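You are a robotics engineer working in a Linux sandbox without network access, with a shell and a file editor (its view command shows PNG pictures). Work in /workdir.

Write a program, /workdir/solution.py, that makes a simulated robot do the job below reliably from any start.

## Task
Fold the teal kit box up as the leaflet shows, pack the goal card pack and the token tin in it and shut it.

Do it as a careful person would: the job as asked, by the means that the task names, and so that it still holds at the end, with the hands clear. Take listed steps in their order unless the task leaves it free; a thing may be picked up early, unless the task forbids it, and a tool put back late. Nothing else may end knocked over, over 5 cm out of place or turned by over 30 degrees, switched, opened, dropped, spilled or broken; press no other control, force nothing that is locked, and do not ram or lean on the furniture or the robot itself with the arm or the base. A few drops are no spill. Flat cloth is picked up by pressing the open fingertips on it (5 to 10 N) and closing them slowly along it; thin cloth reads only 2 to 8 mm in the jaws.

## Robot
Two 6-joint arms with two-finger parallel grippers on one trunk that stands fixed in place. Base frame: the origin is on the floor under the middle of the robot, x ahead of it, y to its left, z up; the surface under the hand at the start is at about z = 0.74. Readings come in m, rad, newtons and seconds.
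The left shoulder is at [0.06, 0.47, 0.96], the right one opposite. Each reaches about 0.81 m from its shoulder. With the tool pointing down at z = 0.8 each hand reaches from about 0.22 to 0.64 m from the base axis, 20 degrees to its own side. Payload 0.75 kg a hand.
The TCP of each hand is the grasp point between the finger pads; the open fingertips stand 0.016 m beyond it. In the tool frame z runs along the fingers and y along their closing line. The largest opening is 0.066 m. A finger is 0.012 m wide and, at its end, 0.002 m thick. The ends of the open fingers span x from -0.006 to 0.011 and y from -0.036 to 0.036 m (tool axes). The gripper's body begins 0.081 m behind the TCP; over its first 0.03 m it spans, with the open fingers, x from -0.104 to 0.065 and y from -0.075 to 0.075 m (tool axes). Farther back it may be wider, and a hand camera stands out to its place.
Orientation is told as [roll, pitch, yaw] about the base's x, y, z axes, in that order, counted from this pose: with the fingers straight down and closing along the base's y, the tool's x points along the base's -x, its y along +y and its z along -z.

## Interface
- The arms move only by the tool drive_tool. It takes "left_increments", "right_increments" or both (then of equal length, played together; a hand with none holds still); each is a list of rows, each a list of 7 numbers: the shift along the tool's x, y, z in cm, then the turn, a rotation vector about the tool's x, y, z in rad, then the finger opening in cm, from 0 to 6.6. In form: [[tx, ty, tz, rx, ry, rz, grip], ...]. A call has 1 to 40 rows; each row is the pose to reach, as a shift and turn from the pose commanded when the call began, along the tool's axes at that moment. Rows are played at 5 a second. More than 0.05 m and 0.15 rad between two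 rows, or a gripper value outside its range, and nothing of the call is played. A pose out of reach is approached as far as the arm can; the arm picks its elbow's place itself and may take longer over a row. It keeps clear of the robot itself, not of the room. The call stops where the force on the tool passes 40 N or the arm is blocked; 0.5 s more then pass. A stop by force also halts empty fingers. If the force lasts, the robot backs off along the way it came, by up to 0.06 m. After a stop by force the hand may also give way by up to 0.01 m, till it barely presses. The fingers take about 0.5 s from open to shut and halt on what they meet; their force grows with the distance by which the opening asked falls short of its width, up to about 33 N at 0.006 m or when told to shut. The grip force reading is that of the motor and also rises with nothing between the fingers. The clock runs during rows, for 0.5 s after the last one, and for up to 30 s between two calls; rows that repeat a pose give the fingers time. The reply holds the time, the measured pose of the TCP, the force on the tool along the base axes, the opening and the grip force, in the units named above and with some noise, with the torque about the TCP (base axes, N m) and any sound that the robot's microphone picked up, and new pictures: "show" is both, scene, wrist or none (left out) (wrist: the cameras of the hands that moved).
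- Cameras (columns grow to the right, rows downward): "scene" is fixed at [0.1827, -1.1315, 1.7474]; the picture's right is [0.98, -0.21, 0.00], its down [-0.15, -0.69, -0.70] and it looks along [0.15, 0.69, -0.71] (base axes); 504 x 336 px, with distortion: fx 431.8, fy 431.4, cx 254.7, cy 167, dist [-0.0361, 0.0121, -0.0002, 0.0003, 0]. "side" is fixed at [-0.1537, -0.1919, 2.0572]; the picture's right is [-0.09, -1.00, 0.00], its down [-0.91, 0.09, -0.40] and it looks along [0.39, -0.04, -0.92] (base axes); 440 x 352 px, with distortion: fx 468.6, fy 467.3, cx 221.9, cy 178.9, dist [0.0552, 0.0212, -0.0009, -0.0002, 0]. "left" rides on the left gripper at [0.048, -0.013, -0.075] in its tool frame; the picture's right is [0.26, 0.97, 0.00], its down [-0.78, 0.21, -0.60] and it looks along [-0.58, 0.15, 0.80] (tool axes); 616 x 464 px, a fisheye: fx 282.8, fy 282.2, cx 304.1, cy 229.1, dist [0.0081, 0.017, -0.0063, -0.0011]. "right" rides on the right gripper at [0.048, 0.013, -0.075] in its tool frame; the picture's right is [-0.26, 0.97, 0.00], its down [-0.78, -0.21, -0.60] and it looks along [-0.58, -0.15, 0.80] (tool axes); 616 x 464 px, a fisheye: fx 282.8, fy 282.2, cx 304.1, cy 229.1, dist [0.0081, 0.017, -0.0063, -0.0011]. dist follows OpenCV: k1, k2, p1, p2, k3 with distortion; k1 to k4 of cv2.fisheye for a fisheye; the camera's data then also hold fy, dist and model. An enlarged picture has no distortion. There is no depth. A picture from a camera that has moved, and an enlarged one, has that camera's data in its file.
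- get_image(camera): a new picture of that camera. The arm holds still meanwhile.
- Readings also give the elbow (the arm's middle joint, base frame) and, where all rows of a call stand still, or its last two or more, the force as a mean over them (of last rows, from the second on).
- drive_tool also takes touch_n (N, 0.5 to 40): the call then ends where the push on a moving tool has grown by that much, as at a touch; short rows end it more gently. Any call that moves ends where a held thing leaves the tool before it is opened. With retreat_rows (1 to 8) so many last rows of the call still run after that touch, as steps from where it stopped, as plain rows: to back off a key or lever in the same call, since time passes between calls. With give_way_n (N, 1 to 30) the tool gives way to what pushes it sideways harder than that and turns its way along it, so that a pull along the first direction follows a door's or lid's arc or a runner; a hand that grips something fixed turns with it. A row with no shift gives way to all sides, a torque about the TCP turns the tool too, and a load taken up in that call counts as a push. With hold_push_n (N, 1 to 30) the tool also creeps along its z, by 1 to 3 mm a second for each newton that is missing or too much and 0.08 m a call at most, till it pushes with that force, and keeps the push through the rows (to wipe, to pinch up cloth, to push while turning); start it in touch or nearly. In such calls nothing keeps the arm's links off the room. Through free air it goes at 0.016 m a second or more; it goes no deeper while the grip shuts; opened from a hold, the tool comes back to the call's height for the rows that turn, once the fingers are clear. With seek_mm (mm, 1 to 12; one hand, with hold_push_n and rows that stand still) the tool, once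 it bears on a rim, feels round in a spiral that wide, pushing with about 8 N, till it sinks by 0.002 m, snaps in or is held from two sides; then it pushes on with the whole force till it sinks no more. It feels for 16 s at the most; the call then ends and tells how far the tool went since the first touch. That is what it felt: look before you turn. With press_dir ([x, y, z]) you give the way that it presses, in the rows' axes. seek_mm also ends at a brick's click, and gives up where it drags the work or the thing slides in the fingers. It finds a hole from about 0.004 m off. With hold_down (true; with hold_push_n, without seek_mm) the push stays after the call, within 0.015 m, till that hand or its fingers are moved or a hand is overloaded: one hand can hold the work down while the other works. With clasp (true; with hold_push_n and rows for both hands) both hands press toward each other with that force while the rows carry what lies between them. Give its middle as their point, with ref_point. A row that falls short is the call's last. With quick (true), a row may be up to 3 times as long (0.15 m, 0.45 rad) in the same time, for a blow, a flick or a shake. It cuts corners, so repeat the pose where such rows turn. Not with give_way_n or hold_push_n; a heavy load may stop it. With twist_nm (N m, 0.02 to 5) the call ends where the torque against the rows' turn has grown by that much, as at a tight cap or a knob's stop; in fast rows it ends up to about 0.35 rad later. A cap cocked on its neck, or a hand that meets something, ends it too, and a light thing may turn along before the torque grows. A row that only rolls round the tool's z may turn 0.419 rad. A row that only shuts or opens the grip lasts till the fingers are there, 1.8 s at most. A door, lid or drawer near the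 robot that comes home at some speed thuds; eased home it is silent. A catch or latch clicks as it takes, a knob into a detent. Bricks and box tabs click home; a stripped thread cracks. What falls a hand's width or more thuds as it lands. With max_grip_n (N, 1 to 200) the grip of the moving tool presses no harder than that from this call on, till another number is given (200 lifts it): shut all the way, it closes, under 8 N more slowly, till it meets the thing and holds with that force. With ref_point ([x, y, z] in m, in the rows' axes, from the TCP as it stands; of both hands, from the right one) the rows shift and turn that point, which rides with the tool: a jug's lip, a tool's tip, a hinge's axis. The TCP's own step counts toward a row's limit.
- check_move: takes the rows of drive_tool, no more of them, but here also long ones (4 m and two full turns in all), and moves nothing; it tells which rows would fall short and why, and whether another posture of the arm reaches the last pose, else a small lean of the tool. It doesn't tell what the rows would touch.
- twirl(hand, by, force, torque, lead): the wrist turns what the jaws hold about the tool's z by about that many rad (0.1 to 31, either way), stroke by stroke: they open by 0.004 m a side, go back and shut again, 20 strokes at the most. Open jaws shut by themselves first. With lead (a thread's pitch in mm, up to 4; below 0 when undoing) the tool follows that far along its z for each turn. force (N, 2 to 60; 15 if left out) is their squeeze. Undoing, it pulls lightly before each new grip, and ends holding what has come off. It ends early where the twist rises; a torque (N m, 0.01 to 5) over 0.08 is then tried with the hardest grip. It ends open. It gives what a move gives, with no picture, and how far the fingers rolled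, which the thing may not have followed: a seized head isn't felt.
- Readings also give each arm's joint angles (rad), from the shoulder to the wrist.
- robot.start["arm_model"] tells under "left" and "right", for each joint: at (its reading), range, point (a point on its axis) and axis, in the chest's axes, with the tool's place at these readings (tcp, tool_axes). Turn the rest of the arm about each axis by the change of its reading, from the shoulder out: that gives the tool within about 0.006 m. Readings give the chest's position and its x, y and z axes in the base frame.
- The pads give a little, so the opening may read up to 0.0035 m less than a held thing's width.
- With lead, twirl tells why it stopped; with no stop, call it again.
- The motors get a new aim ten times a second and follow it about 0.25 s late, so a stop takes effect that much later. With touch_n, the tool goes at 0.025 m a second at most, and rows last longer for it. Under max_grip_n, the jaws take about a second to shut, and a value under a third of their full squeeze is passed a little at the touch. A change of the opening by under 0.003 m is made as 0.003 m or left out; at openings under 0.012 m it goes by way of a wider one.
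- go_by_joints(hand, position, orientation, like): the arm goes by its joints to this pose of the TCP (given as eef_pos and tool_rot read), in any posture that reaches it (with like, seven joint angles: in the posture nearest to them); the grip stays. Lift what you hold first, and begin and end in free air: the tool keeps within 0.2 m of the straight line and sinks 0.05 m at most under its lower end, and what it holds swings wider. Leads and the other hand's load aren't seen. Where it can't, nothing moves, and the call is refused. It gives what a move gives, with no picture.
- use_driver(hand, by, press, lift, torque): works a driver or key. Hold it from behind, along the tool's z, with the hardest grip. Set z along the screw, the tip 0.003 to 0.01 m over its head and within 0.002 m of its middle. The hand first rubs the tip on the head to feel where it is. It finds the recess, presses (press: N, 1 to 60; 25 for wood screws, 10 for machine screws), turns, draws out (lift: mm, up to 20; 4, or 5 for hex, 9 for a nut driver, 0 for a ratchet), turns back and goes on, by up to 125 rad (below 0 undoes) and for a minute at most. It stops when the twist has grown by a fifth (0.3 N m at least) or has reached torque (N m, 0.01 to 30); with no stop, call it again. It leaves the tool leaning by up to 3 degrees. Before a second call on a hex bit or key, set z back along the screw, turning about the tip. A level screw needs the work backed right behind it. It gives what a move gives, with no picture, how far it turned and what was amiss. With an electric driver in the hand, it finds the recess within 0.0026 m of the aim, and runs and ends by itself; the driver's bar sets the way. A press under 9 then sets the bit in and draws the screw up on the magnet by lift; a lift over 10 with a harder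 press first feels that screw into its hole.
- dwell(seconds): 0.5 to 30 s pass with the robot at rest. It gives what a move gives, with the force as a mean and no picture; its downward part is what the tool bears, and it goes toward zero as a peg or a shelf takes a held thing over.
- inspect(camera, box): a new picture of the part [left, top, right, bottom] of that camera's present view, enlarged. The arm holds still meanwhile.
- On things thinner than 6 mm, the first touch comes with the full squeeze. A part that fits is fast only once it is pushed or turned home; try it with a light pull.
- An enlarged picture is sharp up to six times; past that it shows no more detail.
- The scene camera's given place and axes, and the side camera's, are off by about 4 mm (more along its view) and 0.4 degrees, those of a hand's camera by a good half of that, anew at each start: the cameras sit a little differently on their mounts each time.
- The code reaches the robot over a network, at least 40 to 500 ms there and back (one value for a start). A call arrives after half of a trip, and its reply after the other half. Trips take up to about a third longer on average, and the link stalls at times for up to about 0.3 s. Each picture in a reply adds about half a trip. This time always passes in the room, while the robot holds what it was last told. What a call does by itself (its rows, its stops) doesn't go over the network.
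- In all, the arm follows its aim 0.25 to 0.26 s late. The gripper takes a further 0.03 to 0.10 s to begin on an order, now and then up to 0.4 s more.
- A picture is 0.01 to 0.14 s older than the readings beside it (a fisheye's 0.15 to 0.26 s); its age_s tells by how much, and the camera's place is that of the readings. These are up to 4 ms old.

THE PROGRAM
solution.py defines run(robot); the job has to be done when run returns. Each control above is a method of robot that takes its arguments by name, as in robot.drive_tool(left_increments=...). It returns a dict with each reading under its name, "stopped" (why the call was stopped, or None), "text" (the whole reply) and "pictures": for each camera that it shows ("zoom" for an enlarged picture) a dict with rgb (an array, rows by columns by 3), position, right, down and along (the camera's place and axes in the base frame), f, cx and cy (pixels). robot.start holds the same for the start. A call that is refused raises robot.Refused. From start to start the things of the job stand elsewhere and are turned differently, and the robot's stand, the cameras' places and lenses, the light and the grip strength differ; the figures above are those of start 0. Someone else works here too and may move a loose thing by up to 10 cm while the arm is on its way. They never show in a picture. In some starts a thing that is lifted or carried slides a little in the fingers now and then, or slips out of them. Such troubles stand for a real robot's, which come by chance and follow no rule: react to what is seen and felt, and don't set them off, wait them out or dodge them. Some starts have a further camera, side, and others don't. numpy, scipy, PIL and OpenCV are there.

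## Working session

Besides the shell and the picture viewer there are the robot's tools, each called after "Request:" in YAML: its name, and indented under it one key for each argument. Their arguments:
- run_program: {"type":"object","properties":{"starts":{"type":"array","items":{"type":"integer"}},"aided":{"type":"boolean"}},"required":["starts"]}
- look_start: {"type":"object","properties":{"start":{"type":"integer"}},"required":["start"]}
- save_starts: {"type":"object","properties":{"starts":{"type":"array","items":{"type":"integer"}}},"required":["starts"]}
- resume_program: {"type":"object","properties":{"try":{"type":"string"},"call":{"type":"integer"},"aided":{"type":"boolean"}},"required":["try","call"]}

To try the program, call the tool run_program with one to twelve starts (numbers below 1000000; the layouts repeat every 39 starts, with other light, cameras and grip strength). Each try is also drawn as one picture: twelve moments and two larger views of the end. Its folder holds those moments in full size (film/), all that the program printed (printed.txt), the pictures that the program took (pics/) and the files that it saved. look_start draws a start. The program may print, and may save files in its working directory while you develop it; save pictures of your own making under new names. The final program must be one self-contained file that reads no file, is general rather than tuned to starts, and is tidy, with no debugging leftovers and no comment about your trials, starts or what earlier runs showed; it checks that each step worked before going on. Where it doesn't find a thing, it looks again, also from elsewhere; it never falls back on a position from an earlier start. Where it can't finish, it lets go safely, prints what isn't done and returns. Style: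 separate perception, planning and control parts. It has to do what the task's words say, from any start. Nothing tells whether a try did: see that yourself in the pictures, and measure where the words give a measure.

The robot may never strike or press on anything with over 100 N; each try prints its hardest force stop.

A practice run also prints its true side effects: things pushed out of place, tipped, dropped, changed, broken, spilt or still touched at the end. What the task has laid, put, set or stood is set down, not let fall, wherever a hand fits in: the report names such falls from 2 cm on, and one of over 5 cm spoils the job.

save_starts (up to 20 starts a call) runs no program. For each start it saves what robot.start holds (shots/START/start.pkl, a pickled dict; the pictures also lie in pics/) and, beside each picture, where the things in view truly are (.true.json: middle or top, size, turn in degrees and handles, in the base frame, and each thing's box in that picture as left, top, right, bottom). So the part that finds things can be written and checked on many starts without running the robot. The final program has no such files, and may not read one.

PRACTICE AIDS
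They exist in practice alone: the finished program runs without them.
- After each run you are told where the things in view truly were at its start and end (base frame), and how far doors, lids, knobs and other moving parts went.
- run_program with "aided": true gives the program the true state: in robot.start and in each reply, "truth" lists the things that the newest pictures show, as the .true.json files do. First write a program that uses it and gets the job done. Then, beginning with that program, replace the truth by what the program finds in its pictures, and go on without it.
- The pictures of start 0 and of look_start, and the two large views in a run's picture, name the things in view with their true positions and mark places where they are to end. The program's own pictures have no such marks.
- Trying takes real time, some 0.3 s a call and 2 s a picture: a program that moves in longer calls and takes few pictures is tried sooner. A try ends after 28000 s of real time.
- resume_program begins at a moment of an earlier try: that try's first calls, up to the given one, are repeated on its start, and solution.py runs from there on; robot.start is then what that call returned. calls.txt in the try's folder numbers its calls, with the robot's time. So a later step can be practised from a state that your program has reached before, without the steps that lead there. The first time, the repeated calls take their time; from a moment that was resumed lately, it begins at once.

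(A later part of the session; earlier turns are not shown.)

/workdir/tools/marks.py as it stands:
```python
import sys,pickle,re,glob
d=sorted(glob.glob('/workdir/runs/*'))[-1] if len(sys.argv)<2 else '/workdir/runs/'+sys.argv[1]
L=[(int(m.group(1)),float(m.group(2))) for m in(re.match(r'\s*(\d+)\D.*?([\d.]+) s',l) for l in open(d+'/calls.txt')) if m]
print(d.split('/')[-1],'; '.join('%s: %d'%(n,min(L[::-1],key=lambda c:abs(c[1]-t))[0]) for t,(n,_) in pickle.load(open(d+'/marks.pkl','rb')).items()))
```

```bash
cd /workdir; cat src/33_stages.py src/60_job.py
```

```text
class Stage(namedtuple("Stage", "name step supports goals peak clicks needs", defaults=(None, 0, ()))):
    """A fold: its moves, the points of the box that need table under them, and (least, aim, most) for hinges.

    The first of the goals is the hinge that the step bends up to the peak angle, if it has one.
    Some folds are also heard to click home, and some need earlier folds to be still in place.
    """

    @property
    def hinge(self):
        return next(iter(self.goals), None)

    def act(self, hands, more=0):
        if self.peak is None:
            return self.step(hands)
        return self.step(hands, peak=min(self.peak + more, 22.5 + 1.5 * self.goals[self.hinge][2], 185))

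    def expected(self, box):
        return box.folded({hinge: aim for hinge, (_, aim, _) in self.goals.items()}).settled()

    def done(self, box, slack=0):
        """Whether the goals are met; bending a crease again can't make up for too much."""
        return all(least - slack <= box[hinge] and (self.peak or box[hinge] <= most + slack)
                   for hinge, (least, _, most) in self.goals.items())


PASSING = 172.0     # how far from the box's middle a hand passes the raised lid


def reach_in(hands):
    """Stands for packing when the box's place is chosen: both hands reach the floor, and one can pass the lid."""
    for u in (-38, 27):
        hands.approach(**{hand: Way((u, 0, 8), attitude(), TIP, OPEN) for hand in HANDS})
    for v in (20, 150):
        hands.approach(left=Way((PASSING, v, 60), attitude(-90), TIP, OPEN))


def make_stages():
    """The folds in the leaflet's order. Creases of the lid can only be bent while the back wall lies flat."""
    floor, tipped = [(84, 80), (-84, 80)], [(0, 165), (80, 120), (-80, 120)]
    stages = [Stage("crease the lid", crease_lid, [(-55, 115), (0, 150)], {"lid": (17, 24, 45)}, 72)]
    stages += [Stage(f"raise the {name} side", partial(fold_side, s=s), tipped, {name + " side": (74, 82, 98)}, 158)
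               for s, name in SIDE_NAME.items()]
    for f, goal, peak in ((1, (82, 88, 105), 165), (-1, (70, 81, 95), 155)):
        stages += [Stage(f"turn in the {name} {END_NAME[f]} ear", partial(fold_ear, s=s, f=f), [(40, 105), (-40, 105)],
                         {f"{name} {END_NAME[f]} ear": goal}, peak) for s, name in SIDE_NAME.items()]
    stages += [
        Stage("crease the inner wall", crease_inner_wall, tipped, {"inner wall": (35, 54, 130)}),
        Stage("lock the front wall", lock_front, tipped,
              {"front wall": (80, 89, 98), "wall top": (55, 88, 110), "inner wall": (70, 92, 125)},
              clicks=2, needs=FRONT_EARS)]
    stages += [Stage(f"turn in the {SIDE_NAME[s]} wing", partial(fold_wing, s=s), [(80, 235), (-80, 235)],
                     {SIDE_NAME[s] + " wing": (85, 91, 115)}, 172) for s in (-1, 1)]
    return stages + [
        Stage("turn in the flap", fold_flap, [(70, 250), (-70, 250)], {"flap": (48, 60, 80)}, 113, needs=WINGS),
        Stage("raise the back wall", raise_back_wall, floor, {"back wall": (28, 43, 95)},
              needs=(*BACK_EARS, *WINGS, "flap")),
        Stage("pack the box", reach_in, floor, {}),
        Stage("shut the lid", shut_lid, floor, {"back wall": (80, 87, 98), "lid": (89, 94, 105)})]


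STAGES = make_stages()


# ======================================================================================
# Planning: the hands' moves for shifting things
# ======================================================================================

GRIP_FORCE = 10.0
HOVER = 75.0


class Hold(namedtuple("Hold", "hand way grips")):
    """How a hand takes something, in that thing's own frame: between the fingers, or pressing on it."""

    def kind(self, work):
        return work.name, self.hand, self.grips, *self.way.at[:2]


def drag_weight(work):
    return 17.0 if isinstance(work, Box) else 15.0


def fingertip(pitch):
    return TIP if pitch == 0 else HEEL if pitch > 0 else TOE


def pinches_on_side(s):
    """Ways to pinch a side; that also sets it upright."""
    return [[Hold(hand, Way(vec(s * FLOOR_U, 0, 18), attitude(heading, pitch), TIP, 56), True)]
            for hand in HANDS for heading in (-90, 90) for pitch in (-20, 0, 20)]


def holds_on_box(box):
    """Ways to take the box: one hand pinches a side that stands, or else both press on the ends of flat walls."""
    def pressing(hand, v, postures):
        return [Hold(hand, Way(vec(u, v, 2), attitude(*angles), fingertip(angles[1]), SHUT), False)
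                for u in (-72, 72) for angles in postures]

    holds = [hold for s, name in SIDE_NAME.items() if box[name + " side"] > 58 for hold in pinches_on_side(s)]
    return holds or list(product(pressing(LEFT, 93, [(-90, 22, 0), (-90, 35, 0), (0, 0, -15), (0, -15, -15), (0, 20, -15)]),
                                 pressing(RIGHT, -93, [(90, 22, 0), (90, 35, 0), (0, 0, 20), (0, -15, 20), (0, 20, 20)])))


def holds_on_top(thing):
    """Ways to press both fingertips on a thing's top."""
    return [Hold(hand, Way((thing.base + THING_HEIGHT - 1) * UP, attitude(heading, pitch), HEEL, 30), False)
            for hand in HANDS for heading in ([0] if thing.round else range(0, 180, 30)) for pitch in (15, 35, 50)]


def grips_on(thing):
    """Ways to take a thing between the fingers."""
    return [Hold(hand, Way((thing.base + 5 + 0.06 * abs(pitch)) * UP, attitude(90, pitch), (3, 0, 15), OPEN), True)
            for hand in HANDS for pitch in (-15, 0, 15, 28)]


def hover(hold):
    return hold.way._replace(at=hold.way.at + HOVER * UP - (*(HOVER / 2 * hold.way.axes[:2, 2]), 0), grip=OPEN)


def between_places(first, last, step=10.0):
    count = int(max(length(last[:2] - first[:2]), 1.5 * abs(last[2] - first[2])) / step) + 2
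    return np.linspace(first, last, count)


def ridden(work, hold, place, **changes):
    """The waypoint that takes the held work to a place."""
    moved = work.moved(place)
    return Way(work.to_own(moved.to_base(hold.way.at)), work.axes.T @ moved.axes @ hold.way.axes, **changes)


def dragging(work, hold, place):
    """The force with which a hand that presses on the work takes it toward a place."""
    return (not hold.grips) * drag_weight(work) * (capped(ridden(work, hold, place).at - hold.way.at, 10) / 30 - UP)


def slide(hands, holds, place):
    """Press on the work, and slide it over the table to a place."""
    work, weight = hands.work, drag_weight(hands.work)
    holds = {hold.hand: hold for hold in holds}
    pushes = {hand: dragging(work, hold, place) for hand, hold in holds.items()}
    ends = {hand: ridden(work, hold, place, force=pushes[hand]) for hand, hold in holds.items()}
    hands.move(**{hand: [Way(grip=hold.way.grip), Way(hold.way.at + 50 * UP, hold.way.axes), *press_on(hold.way.at, weight)]
                  for hand, hold in holds.items()})
    hands.move(**{hand: [ridden(work, hold, p, force=pushes[hand]) for p in between_places(work.place, place)] + [Way()]
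                  for hand, hold in holds.items()})
    for _ in range(3):
        if max(length((ends[hand].at - hands.tip(hand))[:2]) for hand in holds) > 4:
            pushes = {hand: pushes[hand] + capped(hands.missing(hand) * (1, 1, 0), 1.5) for hand in holds}
            hands.move(**{hand: [Way(force=pushes[hand], rows=2)] for hand in holds})
    hands.move(**{hand: [Way(force=-weight * UP), *lift_off(ends[hand].at, HOVER)] for hand in holds})


def tow(hands, hold, place):
    """Pinch a side of the box and draw the box to a place."""
    work, hand, at = hands.work, hold.hand, hold.way.at
    end, back = ridden(work, hold, place), -hold.way.axes[:, 2]
    hands.go(hand, Way(at + 50 * back, hold.way.axes, grip=hold.way.grip), Way(at + 30 * back, rows=2), Way(at, step=8), Way())
    hands.go(hand, Way(grip=SHUT, rows=5), max_grip_n=2 * GRIP_FORCE)
    ways = [ridden(work, hold, p) for p in between_places(work.place, place)]
    hands.go(hand, *[way._replace(at=way.at + 3 * UP) for way in ways], Way(), end, Way(grip=hold.way.grip, rows=5),
             Way(end.at - 40 * end.axes[:, 2], step=10), Way(end.at + HOVER * UP), max_grip_n=200)


def transfer(hands, hold, route, base):
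    """Grip the work, carry it along a route of (x, y, yaw, height) and set it down on a surface at height base."""
    work, hand, at = hands.work, hold.hand, hold.way.at

    def carried_to(place, height, step, slack=0):
        way = ridden(work, hold, place, step=step)
        return way._replace(at=way.at + (height - work.base) * UP + slack)

    hands.go(hand, Way(at + 50 * UP, hold.way.axes), Way(at + 24 * UP, step=12, rows=3), Way(rows=2))
    hands.go(hand, Way(at + 0.8 * (hands.aim(hand) - hands.tip(hand)), step=6), Way(rows=2))
    hands.go(hand, Way(grip=SHUT, rows=6), max_grip_n=GRIP_FORCE)
    if abs(hands.width(hand) + 1.5 - 2 * work.half[0]) > 5:
        hands.go(hand, Way(grip=OPEN, rows=3), Way(at + HOVER * UP, step=12), max_grip_n=200)
        raise Trouble(f"the fingers missed the {work.name}")
    hands.holding = hand
    place = route[-1, :3]
    slack = hands.tip(hand) - at
    hands.go(hand, *[carried_to(row[:3], row[3], 14) for row in route], carried_to(place, route[-1, 3] - 6, 2), Way(rows=2))
    slack = work.axes.T @ work.moved(place).axes @ slack + 0.8 * (hands.aim(hand) - hands.tip(hand))
    hands.go(hand, carried_to(place, base + 8, 8, slack), carried_to(place, base - 2, 2, slack), Way(rows=2))
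    hands.holding = None
    hands.go(hand, Way(grip=min(2 * work.half[0] + 9, OPEN), rows=4), carried_to(place, base + 25, 5, slack),
             carried_to(place, base + HOVER, 14), max_grip_n=200)
# ======================================================================================
# The job
# ======================================================================================

class Job:
    """Keeps what is known of the scene and works through the stages, looking after each."""

    def __init__(self, robot):
        self.calibrations = {hand: Calibration(hand, robot.start) for hand in HANDS}
        self.hands = Hands(robot, self.calibrations, self.check_box)
        self.box, self.room, self.planner = Box(), None, None
        self.things = {thing.name: thing for thing in (PACK, TIN)}
        self.finished, self.doubted = 0, None

    def attempt(self, action, *arguments):
        """Run an action; if it goes wrong, get the hands clear. Tells whether it ran through."""
        try:
            action(*arguments)
            return True
        except Trouble as trouble:
            print(f"Trying again: {trouble}")
            self.hands.back_off()
            return False

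    # ---- looking

    def photograph(self, *viewpoints):
        """Take a picture with each hand from each pair of waypoints."""
        pictures = []
        for ways in viewpoints:
            self.hands.work = GROUND
            if not any(self.attempt(partial(self.hands.travel, rest=2, show="wrist", **ways)) for _ in range(ATTEMPTS)):
                raise Trouble("the hands can't get to where they look from")
            pictures += [(hand, self.hands.reply["pictures"][hand]) for hand in ways]
        return pictures

    def views(self, pictures):
        return [View(picture, self.calibrations[hand]) for hand, picture in pictures]

    def survey(self):
        """Find the blank, calibrate the arms on it, and find the room and the things."""
        for hand in HANDS:
            self.hands.reset(hand)
        for aside_by in (0, 0, 120, -120):
            middle = Box((340, aside_by, 0))
            pictures = self.photograph(lookouts(middle))
            self.box = locate_box(self.views(pictures), middle, 240, 90)
            pictures += self.photograph(*[lookouts(self.box, shift, angles) for shift, angles in SURVEY])
            self.box, agreeing = calibrate(pictures, self.calibrations, self.box)
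            self.hands.recalibrated()
            if agreeing > 0.75:
                break
            for calibration in self.calibrations.values():
                calibration.errors = np.zeros_like(calibration.errors)
            self.hands.recalibrated()
        else:
            raise Trouble("the flat box isn't seen clearly")
        for hand, calibration in self.calibrations.items():
            calibration.wood = wood_colour(self.views(pair for pair in pictures if pair[0] == hand), self.box)
        views = self.views(pictures)
        self.room = find_room(views, self.box)
        self.planner = Planner(self.room)
        self.find_things(views, list(self.things))

    def look(self, guess, loose=()):
        """Measure the box again, and the things as far as they are in view. Returns the views."""
        before, riding = self.box, [thing for thing in self.things.values() if self.packed(thing)]
        for outward in (0, 0, 60, 120):
            views = self.views(self.photograph(nodding(guess, -9, outward), nodding(guess, 9, outward)))
            self.box = track_box(views, guess, loose)
            if teal_share(views, self.box) < 0.65:
                guess = locate_box(views, guess, 240, 90)
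            elif length(self.box.place[:2] - guess.place[:2]) > 70:
                guess = self.box
            else:
                break
        else:
            raise Trouble("the box isn't found")
        self.things.update({thing.name: thing.riding(before, self.box) for thing in riding})
        if not self.box.shut():
            for name, thing in self.things.items():
                self.things[name] = find_thing(views, thing, self.box, self.room) or thing
        return views

    def check_box(self, pictures):
        """Make sure from close above that the box is still in its place, unless a look has just confirmed that."""
        views = self.views(pictures)
        if self.doubted is None or length(self.doubted - self.box.place[:2]) > 10:
            found = locate_box(views, self.box, 108, 14, 2)
            if length(found.place[:2] - self.box.place[:2]) > 15 and teal_share(views, found) > teal_share(views, self.box) + 0.1:
                self.doubted = self.box.place[:2]
                raise Trouble("the box has moved")
        self.doubted = None

    def find_things(self, views, names):
        """Find things, if need be from more and more places."""
        viewpoints = [(-22, 0), (-22, 110), (-9, 220), (12, 60), (12, 170), (-35, 50)]
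        for name in names:
            while not (found := find_thing(views, self.things[name], self.box, self.room)):
                if not viewpoints:
                    raise Trouble(f"the {name} isn't found")
                views = views[-2:] + self.views(self.photograph(nodding(self.box, *viewpoints.pop(0))))
            self.things[name] = found

    def packed(self, thing):
        u, v = np.abs(self.box.to_own(thing.outline())).max(0)[:2]
        return self.box.rolled() and u < 74 and v < 58

    def loose_things(self):
        return [thing for thing in self.things.values() if not self.packed(thing)]

    def others(self, thing):
        return [other for other in self.things.values() if other.name != thing.name]

    # ---- shifting the box and the things

    def hovering(self, work, holds):
        """Waypoints for the hands above their holds; an idle hand keeps out of the way."""
        self.hands.work = work
        return {hand: aside(self.box, hand, work) for hand in HANDS} | {hold.hand: hover(hold) for hold in holds}

    def slide_box(self, place, options=None):
        holds, place = self.planner.box_move(options or holds_on_box(self.box), self.box, place, self.loose_things())

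        def action():
            self.hands.approach(**self.hovering(self.box, holds))
            if holds[0].grips:
                tow(self.hands, holds[0], place)
            else:
                slide(self.hands, holds, place)

        before = self.box
        self.look(self.box.moved(place) if self.attempt(action) else self.box)
        self.planner.learn(holds, before, self.box, place)

    def shift_thing(self, shift):
        """Carry out a planned shift, after a close look at the thing from above."""
        thing, hold = shift.thing, shift.hold

        def action():
            self.hands.travel(rest=2, show="wrist", **self.hovering(thing, [hold]))
            views = self.views([(hold.hand, self.hands.reply["pictures"][hold.hand])])
            seen = find_thing(views, thing, self.box, self.room, 30)
            if not seen or length(seen.place[:2] - thing.place[:2]) > 20:
                raise Trouble(f"the {thing.name} has moved")
            turn = 0 if thing.round else wrap(seen.place[2] - thing.place[2], 180)
            self.hands.work = seen = seen.moved((*seen.place[:2], thing.place[2] + turn))
            if hold.grips:
                route = self.planner.route(seen.place, shift.place, self.box, self.others(thing))
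                transfer(self.hands, hold, route, shift.base)
            else:
                slide(self.hands, [hold], shift.place)

        self.attempt(action)
        self.find_things(self.look(self.box), [thing.name])
        self.planner.learn([hold], thing, self.things[thing.name], shift.place)

    def make_room(self, stages):
        """Shift things and the box till the first of the stages can be done."""
        planner = self.planner
        for _ in range(2 * ATTEMPTS):
            things = self.loose_things()
            if planner.margin(stages[0], self.box.place, things) >= ENOUGH:
                return
            thing = planner.in_the_way(stages, self.box, things)
            shift = thing and planner.shift(thing, planner.parking(stages, self.box, thing), self.box, self.others(thing))
            if shift and shift.matters():
                self.shift_thing(shift)
            elif planner.suits(stages[0], self.box.place, things):
                return
            else:
                self.slide_box(planner.station(stages, self.box, things))
        if planner.margin(stages[0], self.box.place, self.loose_things()) <= HOPELESS:
            raise Trouble(f"there is no room to {stages[0].name}")

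    # ---- the stages

    def prepare(self, stages):
        """Make good the folds that the first of the stages needs, and get the box into place for it."""
        stage = stages[0]
        for earlier in STAGES:
            if earlier.hinge in stage.needs and self.box[stage.hinge] < 20 and not earlier.done(self.box, 3):
                self.fold([earlier, *stages])
        self.make_room(stages)
        if stage.step is lock_front and not self.box.rolled():
            # Where the sides lean out, their ears stick up and block the inner wall.
            for s in SIDE_NAME:
                self.slide_box(self.box.place.copy(), pinches_on_side(s))

    def fold(self, stages):
        """Do the first of the stages till it is seen to be done, bending further if it springs back too far."""
        stage, more, clicks = stages[0], 0, self.hands.clicks
        for tries in range(1, ATTEMPTS + 2):
            self.prepare(stages)
            self.hands.work = self.box
            ran = self.attempt(stage.act, self.hands, more)
            self.look(stage.expected(self.box), stage.goals)
            if stage.done(self.box, 2 * max(tries - 2, 0)) and (self.hands.clicks >= clicks + stage.clicks or tries >= 3):
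                return
            aim, angle = stage.goals[stage.hinge][1], self.box[stage.hinge]
            if ran and angle > aim - 22:
                more += np.clip((aim - angle) / 0.7, 0, 20)
        raise Trouble(f"could not {stage.name}")

    def toward_berth(self, thing):
        """The next shift that packing a thing needs: into the box, to a spot where it is easier to take, or of
        what lies in its way in the box."""
        planner = self.planner
        target, gap = planner.berth(thing, self.box, self.others(thing))
        if gap < 3:
            thing, = self.others(thing)
            target, _ = planner.berth(thing, self.box, [])
        scene = target, self.box, self.others(thing)
        shift = planner.packing(thing, *scene)
        if not shift or shift.score < 0:
            nearer = planner.shift(thing, planner.staging(thing, *scene), *scene[1:])
            return nearer if nearer and nearer.matters() else shift
        return shift

    def pack(self, stages):
        for _ in range(5 * ATTEMPTS):
            if not self.loose_things():
                return
            self.make_room(stages)
            shift = next(filter(None, map(self.toward_berth, self.loose_things())), None)
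            if not shift:
                break
            self.shift_thing(shift)
        raise Trouble("could not pack the box")

    def work(self):
        if not self.planner:
            self.survey()
        while self.finished < len(STAGES):
            stages = STAGES[self.finished:]
            (self.fold if stages[0].goals else self.pack)(stages)
            self.planner.failures.clear()
            self.finished += 1


def run(robot):
    job = Job(robot)
    try:
        job.work()
        print("The box is folded, packed and shut.")
    except (Trouble, robot.Refused) as trouble:
        print(f"Giving up: {trouble}. Not done: {', '.join(stage.name for stage in STAGES[job.finished:])}.")
        with suppress(Trouble, robot.Refused):
            job.hands.back_off()
```

```bash
cd /workdir; cat src/34_planner.py; cat tools/debug.py tools/stub.py
```

```text
# ======================================================================================
# Planning: where on the table each step can be done
# ======================================================================================

PLACES = np.array(list(product(np.arange(250, 461, 14), np.arange(-200, 181, 14), np.arange(-42, 43, 6))), float)
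SPOTS = np.array(list(product(np.arange(260, 641, 20), np.arange(-440, 321, 20), np.arange(0, 360, 30))), float)
ENOUGH, HOPELESS = 4.0, -12.0     # room to spare
BERTHS = {PACK.name: 27.0, TIN.name: -38.0}
LEAD = vec(5, 5, 0.8)       # mm by which a command leads the hand for each newton that it exerts


class Rehearsal(Mover):
    """Records the poses of a step without a robot."""

    def __init__(self, work):
        super().__init__()
        self.work, self.poses = work, {hand: [] for hand in HANDS}

    def play(self, paths, **_):
        for hand, path in paths.items():
            self.poses[hand] += path
            self.pose[hand] = path[-1]

    def approach(self, **ways):
        self.play({hand: [self.goal(self.pose[hand], way)] for hand, way in ways.items()})

    def tip(self, hand):
        return self.aim(hand)

    def width(self, hand):
        return self.pose[hand].grip

    def missing(self, _):
        return np.zeros(3)


def thinned(rows, cell):
    """The indices of one row for each occupied cell."""
    return np.unique(np.round(rows / cell), axis=0, return_index=True)[1]


def hand_points(pose):
    ribs = [np.linspace(finger[:4], finger[4:], 5).reshape(-1, 3) for finger in fingers(pose.grip)]
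    bar = np.linspace(GRIPPER_BODY[0:8:2], GRIPPER_BODY[1:8:2], 5).reshape(-1, 3)
    return np.vstack([*ribs, bar, GRIPPER_BODY[8:]]) @ pose.axes.T + pose.tcp


def reach_margin(hand, tcp, axes):
    """How far poses are from the arm's limits, at 3 mm for a degree."""
    joints = inverse(hand, tcp, axes) / DEG
    low, high = vec(-170, -100, 22, -168, 13, -168), vec(170, 67, 160, 168, 122, 168)
    return 3 * np.minimum(joints - low, high - joints).min(-1)


def carried(points, places):
    """Points that ride with the work, for each of its places (x, y, yaw)."""
    moved = points @ about(2, -places[:, 2]) + np.c_[places[:, :2], np.zeros(len(places))][:, None]
    return moved.astype(np.float32)


class Walls:
    """The box as an obstacle: its panels from some height up, and the space under them."""

    def __init__(self, box, lowest=8):
        points = np.vstack([box.points(), box.outline()])
        points = points[points[:, 2] > TABLE + lowest]
        points = np.vstack([points - depth * UP for depth in range(0, 170, 8)])
        self.tree = cKDTree(points[points[:, 2] > TABLE])

    def distance(self, points):
        return np.minimum(self.tree.query(points, distance_upper_bound=50)[0], 50)


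class Demand:
    """What moves ask of the work's place: reach for the arms, free room, and table under some of its points."""

    def __init__(self, step, work, supports=((0, 0),), solid=True):
        rehearsal = Rehearsal(work.moved((0, 0, 0)))
        step(rehearsal)
        self.poses, cloud, commanded = {}, [rehearsal.work.outline()] if solid else [], []
        for hand, poses in rehearsal.poses.items():
            if poses:
                tcp, axes = np.array([pose.tcp for pose in poses]), np.array([pose.axes for pose in poses])
                keep = thinned(np.c_[tcp, 200 * axes[..., 2], 100 * axes[..., 0]], 30)
                self.poses[hand] = tcp[keep], axes[keep]
                cloud += [hand_points(pose) for pose in poses]
                commanded += [hand_points(pose) + LEAD * pose.force for pose in poses]
        self.cloud, commanded = (points[thinned(points, 16 if solid else 1)] for points in map(np.vstack, (cloud, commanded)))
        self.commanded = commanded[commanded[:, 2] < TABLE + 130]
        self.low = self.cloud[self.cloud[:, 2] < TABLE + 45]
        if solid:
            low = np.vstack([rehearsal.work.footprint(), self.low])
            self.low = low[thinned(low, 16)]
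        self.supports = np.array([(*point, TABLE) for point in supports], float)

    @classmethod
    def of_hold(cls, hold, work, force=FREE):
        def step(hands):
            hands.approach(**{hold.hand: hover(hold)})
            hands.approach(**{hold.hand: hold.way._replace(force=force)})
        return cls(step, work, solid=False)

    def margins(self, places, room, obstacles=()):
        """The least room to spare at each place."""
        turns = about(2, places[:, 2])[:, None]
        margins = np.min([reach_margin(hand, carried(tcp, places), turns @ axes).min(1)
                          for hand, (tcp, axes) in self.poses.items()], 0)
        margins = np.minimum(margins, room.support(carried(self.supports, places)).min(1))
        for clearance, points in ((body_clearance, self.commanded), (room.clearance, self.cloud)):
            good = margins > HOPELESS
            margins[good] = np.minimum(margins[good], clearance(carried(points, places[good])).min(1))
        return self.among(margins, places, obstacles)

    def among(self, margins, places, obstacles):
        margins = margins.copy()
        for obstacle in obstacles:
            good = margins > HOPELESS
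            points, weight = (self.cloud, 3) if isinstance(obstacle, Walls) else (self.low, 1)
            margins[good] = np.minimum(margins[good], weight * (obstacle.distance(carried(points, places[good])).min(1) - 6))
        return margins


def alike(thing, place):
    """All places at which the thing lies just the same."""
    return np.array([place + (0, 0, turn) for turn in range(0, 360, 30 if thing.round else 180)])


def toward(first, last):
    """The last place, with its yaw counted the short way from the first."""
    return vec(*last[:2], first[2] + wrap(last[2] - first[2]))


def risk(margin):
    """What little room to spare takes off a plan's score."""
    return 2 * np.maximum(6 - margin, 0)


class Shift(namedtuple("Shift", "score thing hold place base")):
    """A planned shift: the thing (turned as the hold needs it), and the place and height where it ends."""

    def matters(self):
        change = self.place - self.thing.place
        return length(change[:2]) > 15 or (abs(change[2]) > 15 and not self.thing.round)


class Planner:
    """Chooses places for the box, and ways to get it and the other things where they are needed."""

    def __init__(self, room):
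        self.room, self.demands, self.maps, self.failures = room, {}, {}, Counter()
        box = Box()
        for stage in STAGES:
            self.demands[stage.name] = Demand(stage.act, box, stage.supports)
            self.maps[stage.name] = self.demands[stage.name].margins(PLACES, room)
            box = stage.expected(box)

    def learn(self, holds, before, after, place):
        """Note holds that have failed to get something near to its place, so that others are tried."""
        if length(after.place[:2] - place[:2]) > max(20, length(before.place[:2] - place[:2]) / 2):
            self.failures.update(hold.kind(before) for hold in holds)

    def distrust(self, hold, work):
        return 9 * self.failures[hold.kind(work)]

    def margins(self, stage, things):
        return self.demands[stage.name].among(self.maps[stage.name], PLACES, things)

    def margin(self, stage, place, things):
        return self.demands[stage.name].margins(place[None], self.room, things)[0]

    def suits(self, stage, place, things):
        """Whether the box can stay where it is."""
        margin = self.margin(stage, place, things)
        return margin >= min(ENOUGH, self.margins(stage, things).max() - 8) and margin > HOPELESS

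    def station(self, stages, box, things):
        """A place that suits the first stage and as many as possible of those after it, with a free way to it."""
        score = self.margins(stages[0], things)
        wanted = min(14, score.max() - 3)
        for stage in stages[1:]:
            both = np.minimum(score, self.margins(stage, things))
            if both.max() < wanted:
                break
            score = both
        score = np.minimum(score, 26) - 0.02 * length(PLACES[:, :2] - box.place[:2]) - 0.08 * np.abs(PLACES[:, 2])
        outline = box.moved((0, 0, 0)).outline()[::3]
        outline = np.vstack([outline, outline * (1, 1, 0) + TABLE * UP])

        def way_there(i):
            swept = carried(outline, between_places(box.place, PLACES[i], 20)[1:])
            return min(self.room.clearance(swept).min(), *[thing.distance(swept).min() - 6 for thing in things], 0)

        place = PLACES[max(np.argsort(-score)[:80], key=lambda i: score[i] + way_there(i))]
        around = place + np.array(list(product((0, -4, 4, -8, 8), (0, -4, 4, -8, 8), (0, -3, 3))))
        return around[np.minimum(self.demands[stages[0].name].margins(around, self.room, things), 10).argmax()]

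    def in_the_way(self, stages, box, things):
        """The thing that lies on the box or leaves too little room for one of the stages, if any."""
        for thing in things:
            if thing.distance(box.footprint()).min() < 0:
                return thing
        for stage in stages:
            free = self.maps[stage.name].max()
            if things and self.margins(stage, things).max() < min(free - 6, 3):
                return min(things, key=lambda thing: self.margins(stage, [thing]).max())
        return None

    def box_move(self, options, box, place, things):
        """The best of some sets of holds for sliding the box to a place, and how far they should take it."""
        walls, holds = Walls(box.moved((0, 0, 0))), {id(hold): hold for holds in options for hold in holds}

        def margin(hold, end):
            demand = Demand.of_hold(hold, box, dragging(box, hold, end))
            from_walls = 15 if hold.grips else 5 * (walls.distance(demand.cloud).min() - 2)
            least = demand.margins(between_places(box.place, end, 30), self.room, things).min()
            return min(least, from_walls, 15) - 0.05 * tilt(hold) - self.distrust(hold, box)

        moves = []
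        for end, detour in ((place, 0), (box.place + 0.55 * (place - box.place), 12)):
            margins = {key: margin(hold, end) for key, hold in holds.items()}
            for option in options:
                scores = [margins[id(hold)] for hold in option]
                moves.append((0.8 * min(scores) + 0.2 * max(scores) - detour, option, end))
            if max(move[0] for move in moves) > -8:
                break
        return max(moves, key=lambda move: move[0])[1:]

    def parking(self, stages, box, thing):
        """For each spot, how well a thing there keeps out of the way of the stages."""
        clouds = [box.footprint()]
        for i, stage in enumerate(stages):
            if not self.suits(stage, box.place, []):
                box = box.moved(self.station(stages[i:], box, []))
            clouds.append(carried(self.demands[stage.name].low, box.place[None])[0])
        tree = cKDTree(np.vstack(clouds)[:, :2])
        rims = carried(thing.rim(count=12), SPOTS)[..., :2]
        return np.minimum(tree.query(rims)[0].min(1), tree.query(SPOTS[:, :2])[0] - min(thing.half)) / 2 - 4

    def shift(self, thing, values, box, others):
        """The best way to get a thing to a spot, given the value of each spot."""
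        obstacles = [Walls(box), *others]
        flat = thing.moved((0, 0, 0), 0)
        values = np.minimum(np.minimum(values, 14), self.lying(flat, SPOTS, box, others))
        spots, values = SPOTS[values > 2 * HOPELESS], values[values > 2 * HOPELESS]
        options = []
        for hold in grips_on(thing) + holds_on_top(thing) * int(thing.base == 0):
            demand, starts = Demand.of_hold(hold, thing), alike(thing, thing.place)
            at_starts = demand.margins(starts, self.room, obstacles)
            if at_starts.max() > HOPELESS:
                at_spots = demand.margins(spots, self.room, obstacles)
                for start, at_start in zip(starts, at_starts):
                    turns = np.abs(wrap(spots[:, 2] - start[2]))
                    gains = values - 0.012 * length(spots[:, :2] - start[:2]) - 0.03 * turns - 3 * (not hold.grips) \
                        - 99 * (turns > (130 if hold.grips else 65)) - self.distrust(hold, thing)
                    scores = gains - risk(np.minimum(at_spots, at_start))
                    options += [(scores[i], gains[i], hold, demand, start, toward(start, spots[i]))
                                for i in np.argsort(-scores)[:8] if min(at_spots[i], at_start) > HOPELESS]
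        best = None
        for score, gain, hold, demand, start, place in sorted(options, key=lambda option: -option[0])[:400]:
            if best and best.score >= score:
                break
            margin = self.on_the_way(thing.moved(start), hold, demand, place, box, others)
            score = min(score, gain - risk(margin))
            if margin > HOPELESS and (not best or score > best.score):
                best = Shift(score, thing.moved(start), hold, place, 0.0)
        return best

    def on_the_way(self, thing, hold, demand, place, box, others):
        """The least room that a thing and the hand have to spare while it is shifted."""
        flat = thing.moved((0, 0, 0), 0)
        if hold.grips:
            path, obstacles = self.route(thing.place, place, box, others)[::2, :3], [Walls(box, 50)]
            room = self.room.clearance(carried(flat.outline(), path)).min(1)
        else:
            path, obstacles = between_places(thing.place, place, 25), [Walls(box), *others]
            room = self.lying(flat, path, box, others)
        return min(demand.margins(path, self.room, obstacles).min(), 3 * (room.min() - min(room[0], 0)) + 10)

    def lying(self, thing, places, box, others):
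        """The room that a thing would have round it on the table."""
        rims = carried(thing.moved((0, 0, 0)).outline()[48::3], places)
        return np.min([self.room.clearance(rims), self.room.support(rims) - 10,
                       *[obstacle.distance(rims) - 14 for obstacle in (Walls(box, 0), *others)]], 0).min(1)

    @staticmethod
    def berth(thing, box, others):
        """A thing's place in the box, which is its usual one unless something lies there, and the gap round it."""
        reach, usual = vec(69, 52) - thing.half, vec(BERTHS[thing.name], 0)
        spots = np.array([usual, *product(*(np.linspace(-r, r, 15) for r in reach))])
        places = np.c_[box.to_base(np.c_[spots, np.zeros(len(spots))])[:, :2], np.full(len(spots), box.place[2])]
        rims = carried(thing.moved((0, 0, 0), 0).outline(), places)
        gaps = np.min([np.full(len(spots), 8.0), *[other.distance(rims).min(1) for other in others]], 0)
        best = (gaps - 0.02 * length(spots - usual)).argmax()
        return places[best], gaps[best]

    def packings(self, thing, target, box, others):
        """Holds that can set a thing down at its target in the box: margin, hold and place."""
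        obstacles, inside = [Walls(box), *others], thing.moved(target, CARD)
        places = alike(thing, target)
        for hold, inside_hold in zip(grips_on(thing), grips_on(inside)):
            demand = Demand.of_hold(inside_hold, inside)
            margins = demand.margins(places, self.room, obstacles)
            yield from ((margin, hold, place) for margin, place in zip(margins, places) if margin > -6)

    def packing(self, thing, target, box, others):
        """The best way to pack a thing from where it lies."""
        best, starts = None, alike(thing, thing.place)
        for margin, hold, place in self.packings(thing, target, box, others):
            demand = Demand.of_hold(hold, thing)
            for start, at_start in zip(starts, demand.margins(starts, self.room, [Walls(box), *others])):
                end = toward(start, place)
                score = min(margin + 6, at_start, 20) - 0.02 * abs(end[2] - start[2]) - 0.04 * tilt(hold) - self.distrust(hold, thing)
                if score > (best.score if best else HOPELESS):
                    score = min(score, self.on_the_way(thing.moved(start), hold, demand, end, box, others))
                if score > (best.score if best else HOPELESS):
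                    best = Shift(score, thing.moved(start), hold, end, CARD)
        return best

    def staging(self, thing, target, box, others):
        """For each spot, how well a thing could be packed from there."""
        values, flat, at_spots = np.full(len(SPOTS), -99.0), thing.moved((0, 0, 0), 0), {}
        for margin, hold, place in list(self.packings(flat, target, box, others)):
            if id(hold) not in at_spots:
                at_spots[id(hold)] = Demand.of_hold(hold, flat).margins(SPOTS, self.room, [Walls(box), *others])
            turns = np.abs(wrap(SPOTS[:, 2] - place[2]))
            values = np.maximum(values, np.minimum(at_spots[id(hold)] - 8, margin + 6) - 99 * (turns > 95))
        values = values.reshape(-1, 12)
        return np.max([np.roll(values, k, 1) for k in range(0, 12, 1 if thing.round else 6)], 0).ravel()

    def route(self, start, end, box, others):
        """Rows of (x, y, yaw, height) that keep a carried thing low, and clear of the leaflet, the lid and all else."""
        corners, yaw = [start, end], (start[2] + end[2]) / 2
        bend = vec(self.room.leaflet_foot - 95, self.room.leaflet_edge + 90, yaw)
        u, v, _ = box.to_own((*start[:2], TABLE))
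        if min(start[1], end[1]) < bend[1] - 60 and max(start[0], end[0]) > bend[0] + 30:
            corners.insert(1, bend)
        elif v > 30 and u > FLOOR_U and length(end[:2] - box.place[:2]) < FLOOR_U:
            corners[1:1] = [vec(*box.to_base((PASSING, at, 0))[:2], start[2]) for at in (max(v - 30, 20), 20)]
        places = np.vstack([between_places(a, b, 14) for a, b in zip(corners, corners[1:])])
        points = np.vstack([box.points(), box.outline(), *[other.outline() for other in others]])
        points = points[points[:, 2] < TABLE + 50]
        near = length(places[:, None, :2] - points[:, :2]) < 78
        return np.c_[places, 11 + np.where(near, points[:, 2] - TABLE, 0).max(1)]


def tilt(hold):
    return np.arccos(-hold.way.axes[2, 2]) / DEG
exec(open('/workdir/tools/lib.py').read())
import copy,traceback,types
OPT=dict(truth_angles=False,stop=99,verbose=(),resume=None,first=None)
SHORT={'front wall':'fw','wall top':'wt','inner wall':'iw','back wall':'bw','lid':'lid','flap':'flap','far side':'Fs','near side':'Ns','far front ear':'Ffe','near front ear':'Nfe','far back ear':'Fbe','near back ear':'Nbe','far wing':'Fw','near wing':'Nw'}
def tname(h): return 'teal kit box '+h.replace('far','right').replace('near','left').replace('wing','lid wing').replace('flap','lid flap')
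I=lambda a: ' '.join('%d'%round(x) for x in a)
class Spy:
    def __init__(s,r): s.r=r; s.start=r.start; s.Refused=r.Refused; s.T={}; s.age={}; s.n=0; s.t=r.start['t']; s.note(r.start)
    def note(s,r):
        s.t=r.get('t',s.t)
        for t in r.get('truth',[]): s.T[t['name']]=t; s.age[t['name']]=s.t
        for l in r.get('text','').split('\n'):
            if 'out of reach' in l: print('   !',s.t,l[:170])
        odd=[k for k in r if not k.startswith(('left','right','chest')) and k not in('stopped','text','t','pictures','truth','heard','arm_model','taken','stops so far','head pan, tilt')]
        if odd and s.n: print('   keys',s.t,[(k[:60],str(r[k])[:60]) for k in odd])
        if r.get('heard'): print('   heard',s.t,str(r['heard'])[:80])
        return r
    def __getattr__(s,k):
        def f(**a): s.n+=1; return s.note(getattr(s.r,k)(**a))
        return f
    def angle(s,h,fresh=3): n=tname(h); return s.T[n]['now'] if n in s.T and s.t-s.age[n]<fresh else None
    def angles(s,hs,fresh=3): return ' '.join('%s=%s'%(SHORT[h],'?' if s.angle(h,fresh) is None else round(s.angle(h,fresh))) for h in hs)
    def box(s): b=s.T.get('teal kit box'); return '(%s z%d t%d)'%(I(place_of(b)),b['centre'][2]*1000-741,b['tilt']) if b else ''
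_photograph,_look,_fold,_slide_box,_shift,_survey,_play,_track,_pack=Job.photograph,Job.look,Job.fold,Job.slide_box,Job.shift_thing,Job.survey,Hands.play,track_box,Job.pack
LOG=[]; PICS=[]
def photograph(s,*ways): P=_photograph(s,*ways); PICS.extend(P); return P
def track_box(views,guess,loose=(),*a,**k):
    R=JOB.hands.robot; true={h:R.angle(h,6) for h in HINGES}
    LOG.append(dict(t=R.t,pics=PICS[-len(views):],guess=guess.state.copy(),loose=list(loose),true=true,T=copy.deepcopy(R.T),before=JOB.box.state.copy())); del PICS[:-8]
    b=_track(views,guess,loose,*a,**k)
    bad=['%s=%d/%d'%(SHORT[h],b[h],true[h]) if true[h] is not None else '%s=%d'%(SHORT[h],b[h]) for h in HINGES if h in loose or (true[h] is not None and h not in b.held() and (abs(true[h]-b[h])>7.5 or abs(true[h]-guess[h])>9))]
    print('  %.0f see (%s) moved (%s) true%s'%(R.t,I(b.place),I(b.place-guess.place),R.box()),*bad,'s%d'%(100*teal_share(views,b)))
    if OPT['truth_angles']:
        b=b.folded({h:guess[h] if a is None else a for h,a in true.items()}); b=fit_box(views,b,np.r_[20,20,8,np.full(len(HINGES),.3)],(6,4,3,2)).box
    return b
_check=Job.check_box
def check_box(s,pictures):
    V=s.views(pictures); f=locate_box(V,s.box,108,14,2); a,b,d=teal_share(V,s.box),teal_share(V,f),length(f.place[:2]-s.box.place[:2])
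    HOV.append((s.finished,s.box.state.copy(),[s.hands.robot.t],a,b,d,[teal_share(V,s.box.moved(s.box.place+(40*cos(k),40*sin(k),0))) for k in(0,90,180,270)]))
    if b-a>.05: print('  hover %d>%d d%d'%(100*a,100*b,d))
    _check(s,pictures)
Job.check_box=check_box; HOV=[]
def mark(s,name):
    R=s.hands.robot; st=dict(box=s.box.state.copy(),room=tuple(s.room),things={n:(t.place,t.base) for n,t in s.things.items()},finished=s.finished,
        cal={h:vars(c) for h,c in s.calibrations.items()},arms={h:{k:tuple(v) if k=='command' else v for k,v in vars(a).items() if k!='calibration'} for h,a in s.hands.arms.items()},pose={h:tuple(p) for h,p in s.hands.pose.items()},extra={k:getattr(s,k) for k in getattr(s,'KEEP',())})
    MARKS[round(R.t,2)]=(name,copy.deepcopy(st)); save()
def save(all=False): pickle.dump(MARKS,open('marks.pkl','wb')); all and pickle.dump(HOV,open('hov.pkl','wb')); all and pickle.dump((LOG,{h:vars(c) for h,c in JOB.calibrations.items()}),open('looks.pkl','wb'))
def restore(s,st):
    s.box=Box(st['box']); s.room=Room(*st['room']); s.finished=st['finished']; s.planner=Planner(s.room); vars(s).update(st['extra'])
    for n,(p,b) in st['things'].items(): s.things[n]=s.things[n].moved(p,b)
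    for h in HANDS: vars(s.calibrations[h]).update(st['cal'][h]); vars(s.hands.arms[h]).update(st['arms'][h]); s.hands.pose[h]=Pose(*st['pose'][h]); a=s.hands.arms[h]; a.command=Pose(*a.command[:2],OPEN,np.zeros(3),TIP)
class Enough(Exception): pass
def once(job):
    st=STAGES[job.finished]; job.hands.work=job.box; OPT['verbose']=(job.finished,); job.attempt(st.act,job.hands,0); job.look(st.expected(job.box),st.goals)
def staged(f):
    def g(s,stages):
        mark(s,'%d %s'%(s.finished,stages[0].name))
        if s.finished>=OPT['stop']: raise Enough
        print('%d %s'%(s.finished,stages[0].name)); f(s,stages)
    return g
_act=Stage.act
def act(s,hands,more=0):
    if isinstance(hands,Hands): mark(JOB,'%d act'%JOB.finished); print('  act m%d more %d'%(JOB.planner.margin(s,JOB.box.place,JOB.loose_things()),more)); hands.verbose=list(dict.fromkeys(list(s.goals)+OPT.get('watch',[]))) if JOB.finished in OPT['verbose'] else None
    try: return _act(s,hands,more)
    finally: hands.verbose=None
def play(s,paths,**o):
    v=getattr(s,'verbose',None)
    try: _play(s,paths,**o)
    finally:
        if v:
            R=s.robot; R.get_image(camera=OPT.get('camera',RIGHT)); b=R.T.get('teal kit box')
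            print('    %.1f'%R.t,*['%s(%s)e(%s)f(%s)w%d'%(h[0],I(s.aim(h)),I(s.tip(h)-s.aim(h)),I(s.pose[h].force@s.work.axes),s.width(h))+OPT.get('forces',0)*(' F(%s)g%d'%(I(vec(*s.reply[h+'_force'])@s.work.axes),s.reply[h+'_finger_force'])) for h in paths],R.angles(v,.1),R.box())
def slide_box(s,place,*a): print('  slide to (%s)'%I(place)); _slide_box(s,place,*a)
def loud(f,key):
    def g(hands,*a,**k):
        hands.verbose=OPT.get('watch',['lid']) if key in OPT['verbose'] and isinstance(hands,Hands) else None
        try: return f(hands,*a,**k)
        finally: hands.verbose=None
    return g
slide,transfer,tow=loud(slide,'slide'),loud(transfer,'transfer'),loud(tow,'tow')
def shift_thing(s,x):
    mark(s,'%d shift'%s.finished); print('  %s %s %s p%d (%s)>(%s) m%d'%(x.thing.name,x.hold.hand,'grip' if x.hold.grips else 'press',tilt(x.hold),I(x.thing.place),I(x.place),x.score)); _shift(s,x)
    t=s.things[x.thing.name]; T=s.hands.robot.T.get(t.name); print('   now (%s) own (%s)'%(I(t.place),I(s.box.to_own(t.origin))),'true (%s) z%d'%(I(place_of(T)),T['centre'][2]*1000-749) if T else '')
def survey(s): _survey(s); print('%.0f room'%s.hands.robot.t,I(s.room),'box',I(s.box.place),s.hands.robot.box(),*['(%s)'%I(t.place) for t in s.things.values()])
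Job.photograph,Job.fold,Job.pack,Job.slide_box,Job.shift_thing,Job.survey,Hands.play,Stage.act=photograph,staged(_fold),staged(_pack),slide_box,shift_thing,survey,play,act
def debug(robot,**opt):
    global JOB,MARKS
    OPT.update(opt); sys.stdout=open('out.txt','w',buffering=1); R=Spy(robot); MARKS={}; t0=time.time()
    if R.t>1:
        import glob; here=np.r_[tuple(tool_pose(R.start,h)[0] for h in HANDS)]
        Ms=[pickle.load(open(f,'rb')) for r in OPT['resume'].split() for f in glob.glob('/workdir/runs/%s*/marks.pkl'%r)]
        off=lambda M,t: abs(t-R.t)+length(np.r_[tuple(M[t][1]['pose'][h][0] for h in HANDS)]-here)/200
        M,k=min(((M,t) for M in Ms for t in M),key=lambda p:off(*p)); assert abs(k-R.t)<.6,(k,R.t)
        R.start=dict(R.start,pictures=start(0)['pictures']); JOB=Job(R); restore(JOB,M[k][1]); MARKS={t:v for t,v in M.items() if t<=k}
    else: JOB=Job(R)
    try: (OPT['first'] or Job.work)(JOB); print('DONE')
    except Enough: pass
    except Exception as e: print('EXC',repr(e)[:300],[(f.name,f.lineno) for f in traceback.extract_tb(e.__traceback__)][1:])
    save(True); print('t %.0f wall %.0f cpu %.0f calls %d'%(R.t,time.time()-t0,time.process_time(),R.n))
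exec(open('/workdir/tools/debug.py').read())
def run(robot): debug(robot)
```

```bash
cd /workdir; ls runs | tail -12; f(){ python3 tools/brief.py $1 $2 | sed -E 's/[NF][bf]e=-?[0-9]+\/-[0-9]+ ?//g; s/hover [0-9]+>[0-9]+ d[0-9]+ //g'; }; f 078_start16 5000; echo; f 078_start9 2500
```

```text
074_start3
075_start3
076_start3
077_start15
078_start10
078_start15
078_start16
078_start3
078_start4
078_start5
078_start8
078_start9
078_start16: room 596 324 390 -162 #0 [grg-12 -126 -311] [tlp-9 286 23] > lid29 #1 [tlp-9 158 59] [tlg-11 170 54] > d(19 -35 20) > d(6 -14 8) Fs63 +20 Fs84 #2 > Ns82 #3 > Fs76 Fbe87 #4 > Ns72 Nbe90 #5 > d(20 5 8) Ffe54 > Fs75 Ffe84 #6 > Fs85 Nfe85 #7 > iw54 #8 > > > Ns82 m-6 ! 1006.9 left hand out of reach, approached as far as the arm can: row 1 (row 1: the arm would meet the robot's body; short by 0.007 m and 0.017 rad) !the robot could not follow a move! ~cc ! 1016.4 right hand out of reach, approached as far as the arm can: row 12 (row 12: the arm is stretched; short by 0.008 m and 0.0 rad) fw89 wt86/80 iw93/98 m-5 ! 1043.8 left hand out of reach, approached as far as the arm can: row 1 (row 1: the arm would meet the robot's body; short by 0.004 m and 0.017 rad) !the robot could not follow a move! ! 1052.6 right hand out of reach, approached as far as the arm can: row 9 (row 9: the arm is stretched; short by 0.009 m and 0.0 rad) d(-2 -10 -4) fw89 wt86/92 iw94/86 [tlg3 197 -50] > m2 ! 1140.8 left hand out of reach, approached as far as the arm can: row 2 (row 2: the arm would meet the robot's body; short by 0.006 m and 0.017 rad) !the robot could not follow a move! ! 1149.4 right hand out of reach, approached as far as the arm can: row 9 (row 9: joint 2 at its end (1 is at the shoulder); short by 0.007 m and 0.0 rad) fw89 wt86/93 iw93/86 #9 > Nw97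 #10 > Fw98 #11 flap60 #12 > d(-7 -44 6) bw43/38 lid23/29 #13 > d(37 -90 23)E[-8, 17, 1] bw44/28 flap46/57 Fw100/79 E[-7, 14, 0] bw43/28 flap63/57 Fw92/79 > !the box has moved! d(9 -18 0) bw37/28 flap24/57 Fw100/79 > bw33/28 flap28/57 Fw93/79 s79 [grg17 flap28/57 Fw79 s72 32 3] [tlg3 flap28/57 s69 -42 1] #14 !(left hand): 40 N! d(11 -21 -5) bw=-8/44 lid91/31 flap45/65 Fw71/78 s66 !(left hand): 40 N! d(8 -22 -4) bw4/46 lid83/31 flap84/68 Fw78 s64 bw0/46 lid88/31 flap79/68 Fw78 s77 !(left hand): 40 N! d(7 -24 -4) bw4/48 lid83/31 flap86/68 Fw93/78 s63 bw=-4/48 lid91/31 flap45/68 Fw91/78 s71 !(left hand): 40 N! d(7 -23 -5) bw=-7/45 lid91/31 flap85/68 Fw92/78 s68 > bw=-8/45 lid91/31 flap87/68 Fw67/78 s78 [trg12 bw=-8/45 lid91/31 flap87/68 Fw67/78 -69 -137] !(left hand): 40 N! d(12 -38 -1) bw0/49 lid92/31 flap61/69 Fw78 Nw107/96 s76 EXC Trouble('could not shut the lid') [('work', 236), ('g', 59), ('fold', 203)] t1926

078_start9: room 590 326 374 -154 #0 [tlp-8 224 -22] [glg-12 186 -175] > [glp-8 181 -73] m3 lid29 #1 [glp-8 179 -72] > Fs59 d(9 -10 4) Fs63 +20 Fs83 #2 [glg-13 230 -65] > > > > > > > EXC Trouble('there is no room to raise the near side') [('work', 236), ('g', 59), ('fold', 194), ('prepare', 184), ('make_room', 174)] t556
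```

```bash
cd /workdir; grep -h "Trying again" runs/078*/out.txt | sed -E 's/[0-9]+(\.[0-9]+)?/N/g' | sort | uniq -c | sort -rn; python3 tools/marks.py 078_start4 | head -20; sed -n 1,22p runs/078_start4/out.txt
```

```text
      7 Trying again: the box has moved
      6 Trying again: stopped in row N (right hand): the force on the tool passed its limit at N N (the readings are from after the stop); the commanded pose is now the measured one
      6 Trying again: stopped in row N (left hand): the force on the tool passed its limit at N N (the readings are from after the stop); the commanded pose is now the measured one
      3 Trying again: the robot could not follow a move
      1 Trying again: the goal card pack has moved
078_start4 0 shift: 11; 0 shift: 25; 0 shift: 35; 0 act: 54; 1 raise the far side: 61; 1 act: 70; 2 raise the near side: 90; 2 act: 117; 3 turn in the far back ear: 140; 3 act: 152; 4 turn in the near back ear: 170; 4 act: 182; 5 turn in the far front ear: 200; 5 act: 215; 6 turn in the near front ear: 232; 6 act: 238; 6 act: 255; 7 crease the inner wall: 270; 7 act: 282; 8 lock the front wall: 291; 8 act: 309; 9 turn in the near wing: 341; 9 act: 347; 10 turn in the far wing: 366; 10 act: 372; 11 act: 391; 12 raise the back wall: 406; 12 act: 412; 13 pack the box: 425; 13 shift: 440; 13 shift: 449; 14 act: 459
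34 room 596 278 390 -198 box 293 12 30 (291 11 30 z0 t0) (483 -77 1) (458 126 0)
0 crease the lid
  token tin left grip p14 (458 126 30)>(500 20 30) m-13
  79 see (293 12 30) moved (0 0 0) true(291 11 30 z0 t0) s89
   now (502 24 0) own (188 -93 0) true (500 20 -113) z0
  goal card pack right grip p0 (484 -78 1)>(320 -340 0) m10
  129 see (290 12 29) moved (-3 0 0) true(289 11 29 z1 t0) s89
   now (318 -339 0) own (-147 -320 0) true (317 -342 -1) z0
  token tin right grip p27 (502 24 330)>(320 -440 390) m6
  168 see (290 12 29) moved (0 0 0) true(289 11 29 z1 t0) s88
   now (312 -441 0) own (-202 -406 0) true (311 -440 -53) z0
  slide to (348 52 0)
  192 see (350 54 1) moved (2 2 1) true(349 53 1 z1 t0) s96
  act m28 more 0
  222 see (350 55 1) moved (0 1 0) true(348 54 1 z1 t0) lid=29/29 s96
1 raise the far side
  slide to (320 108 -30)
  245 see (321 106 -30) moved (1 -2 0) true(320 105 -30 z1 t0) s96
  act m25 more 0
  293 see (318 111 -31) moved (-3 5 -1) true(317 110 -30 z1 t0) Fs=81/80 Fbe=-7/-8 s94
2 raise the near side
  slide to (418 66 12)
```

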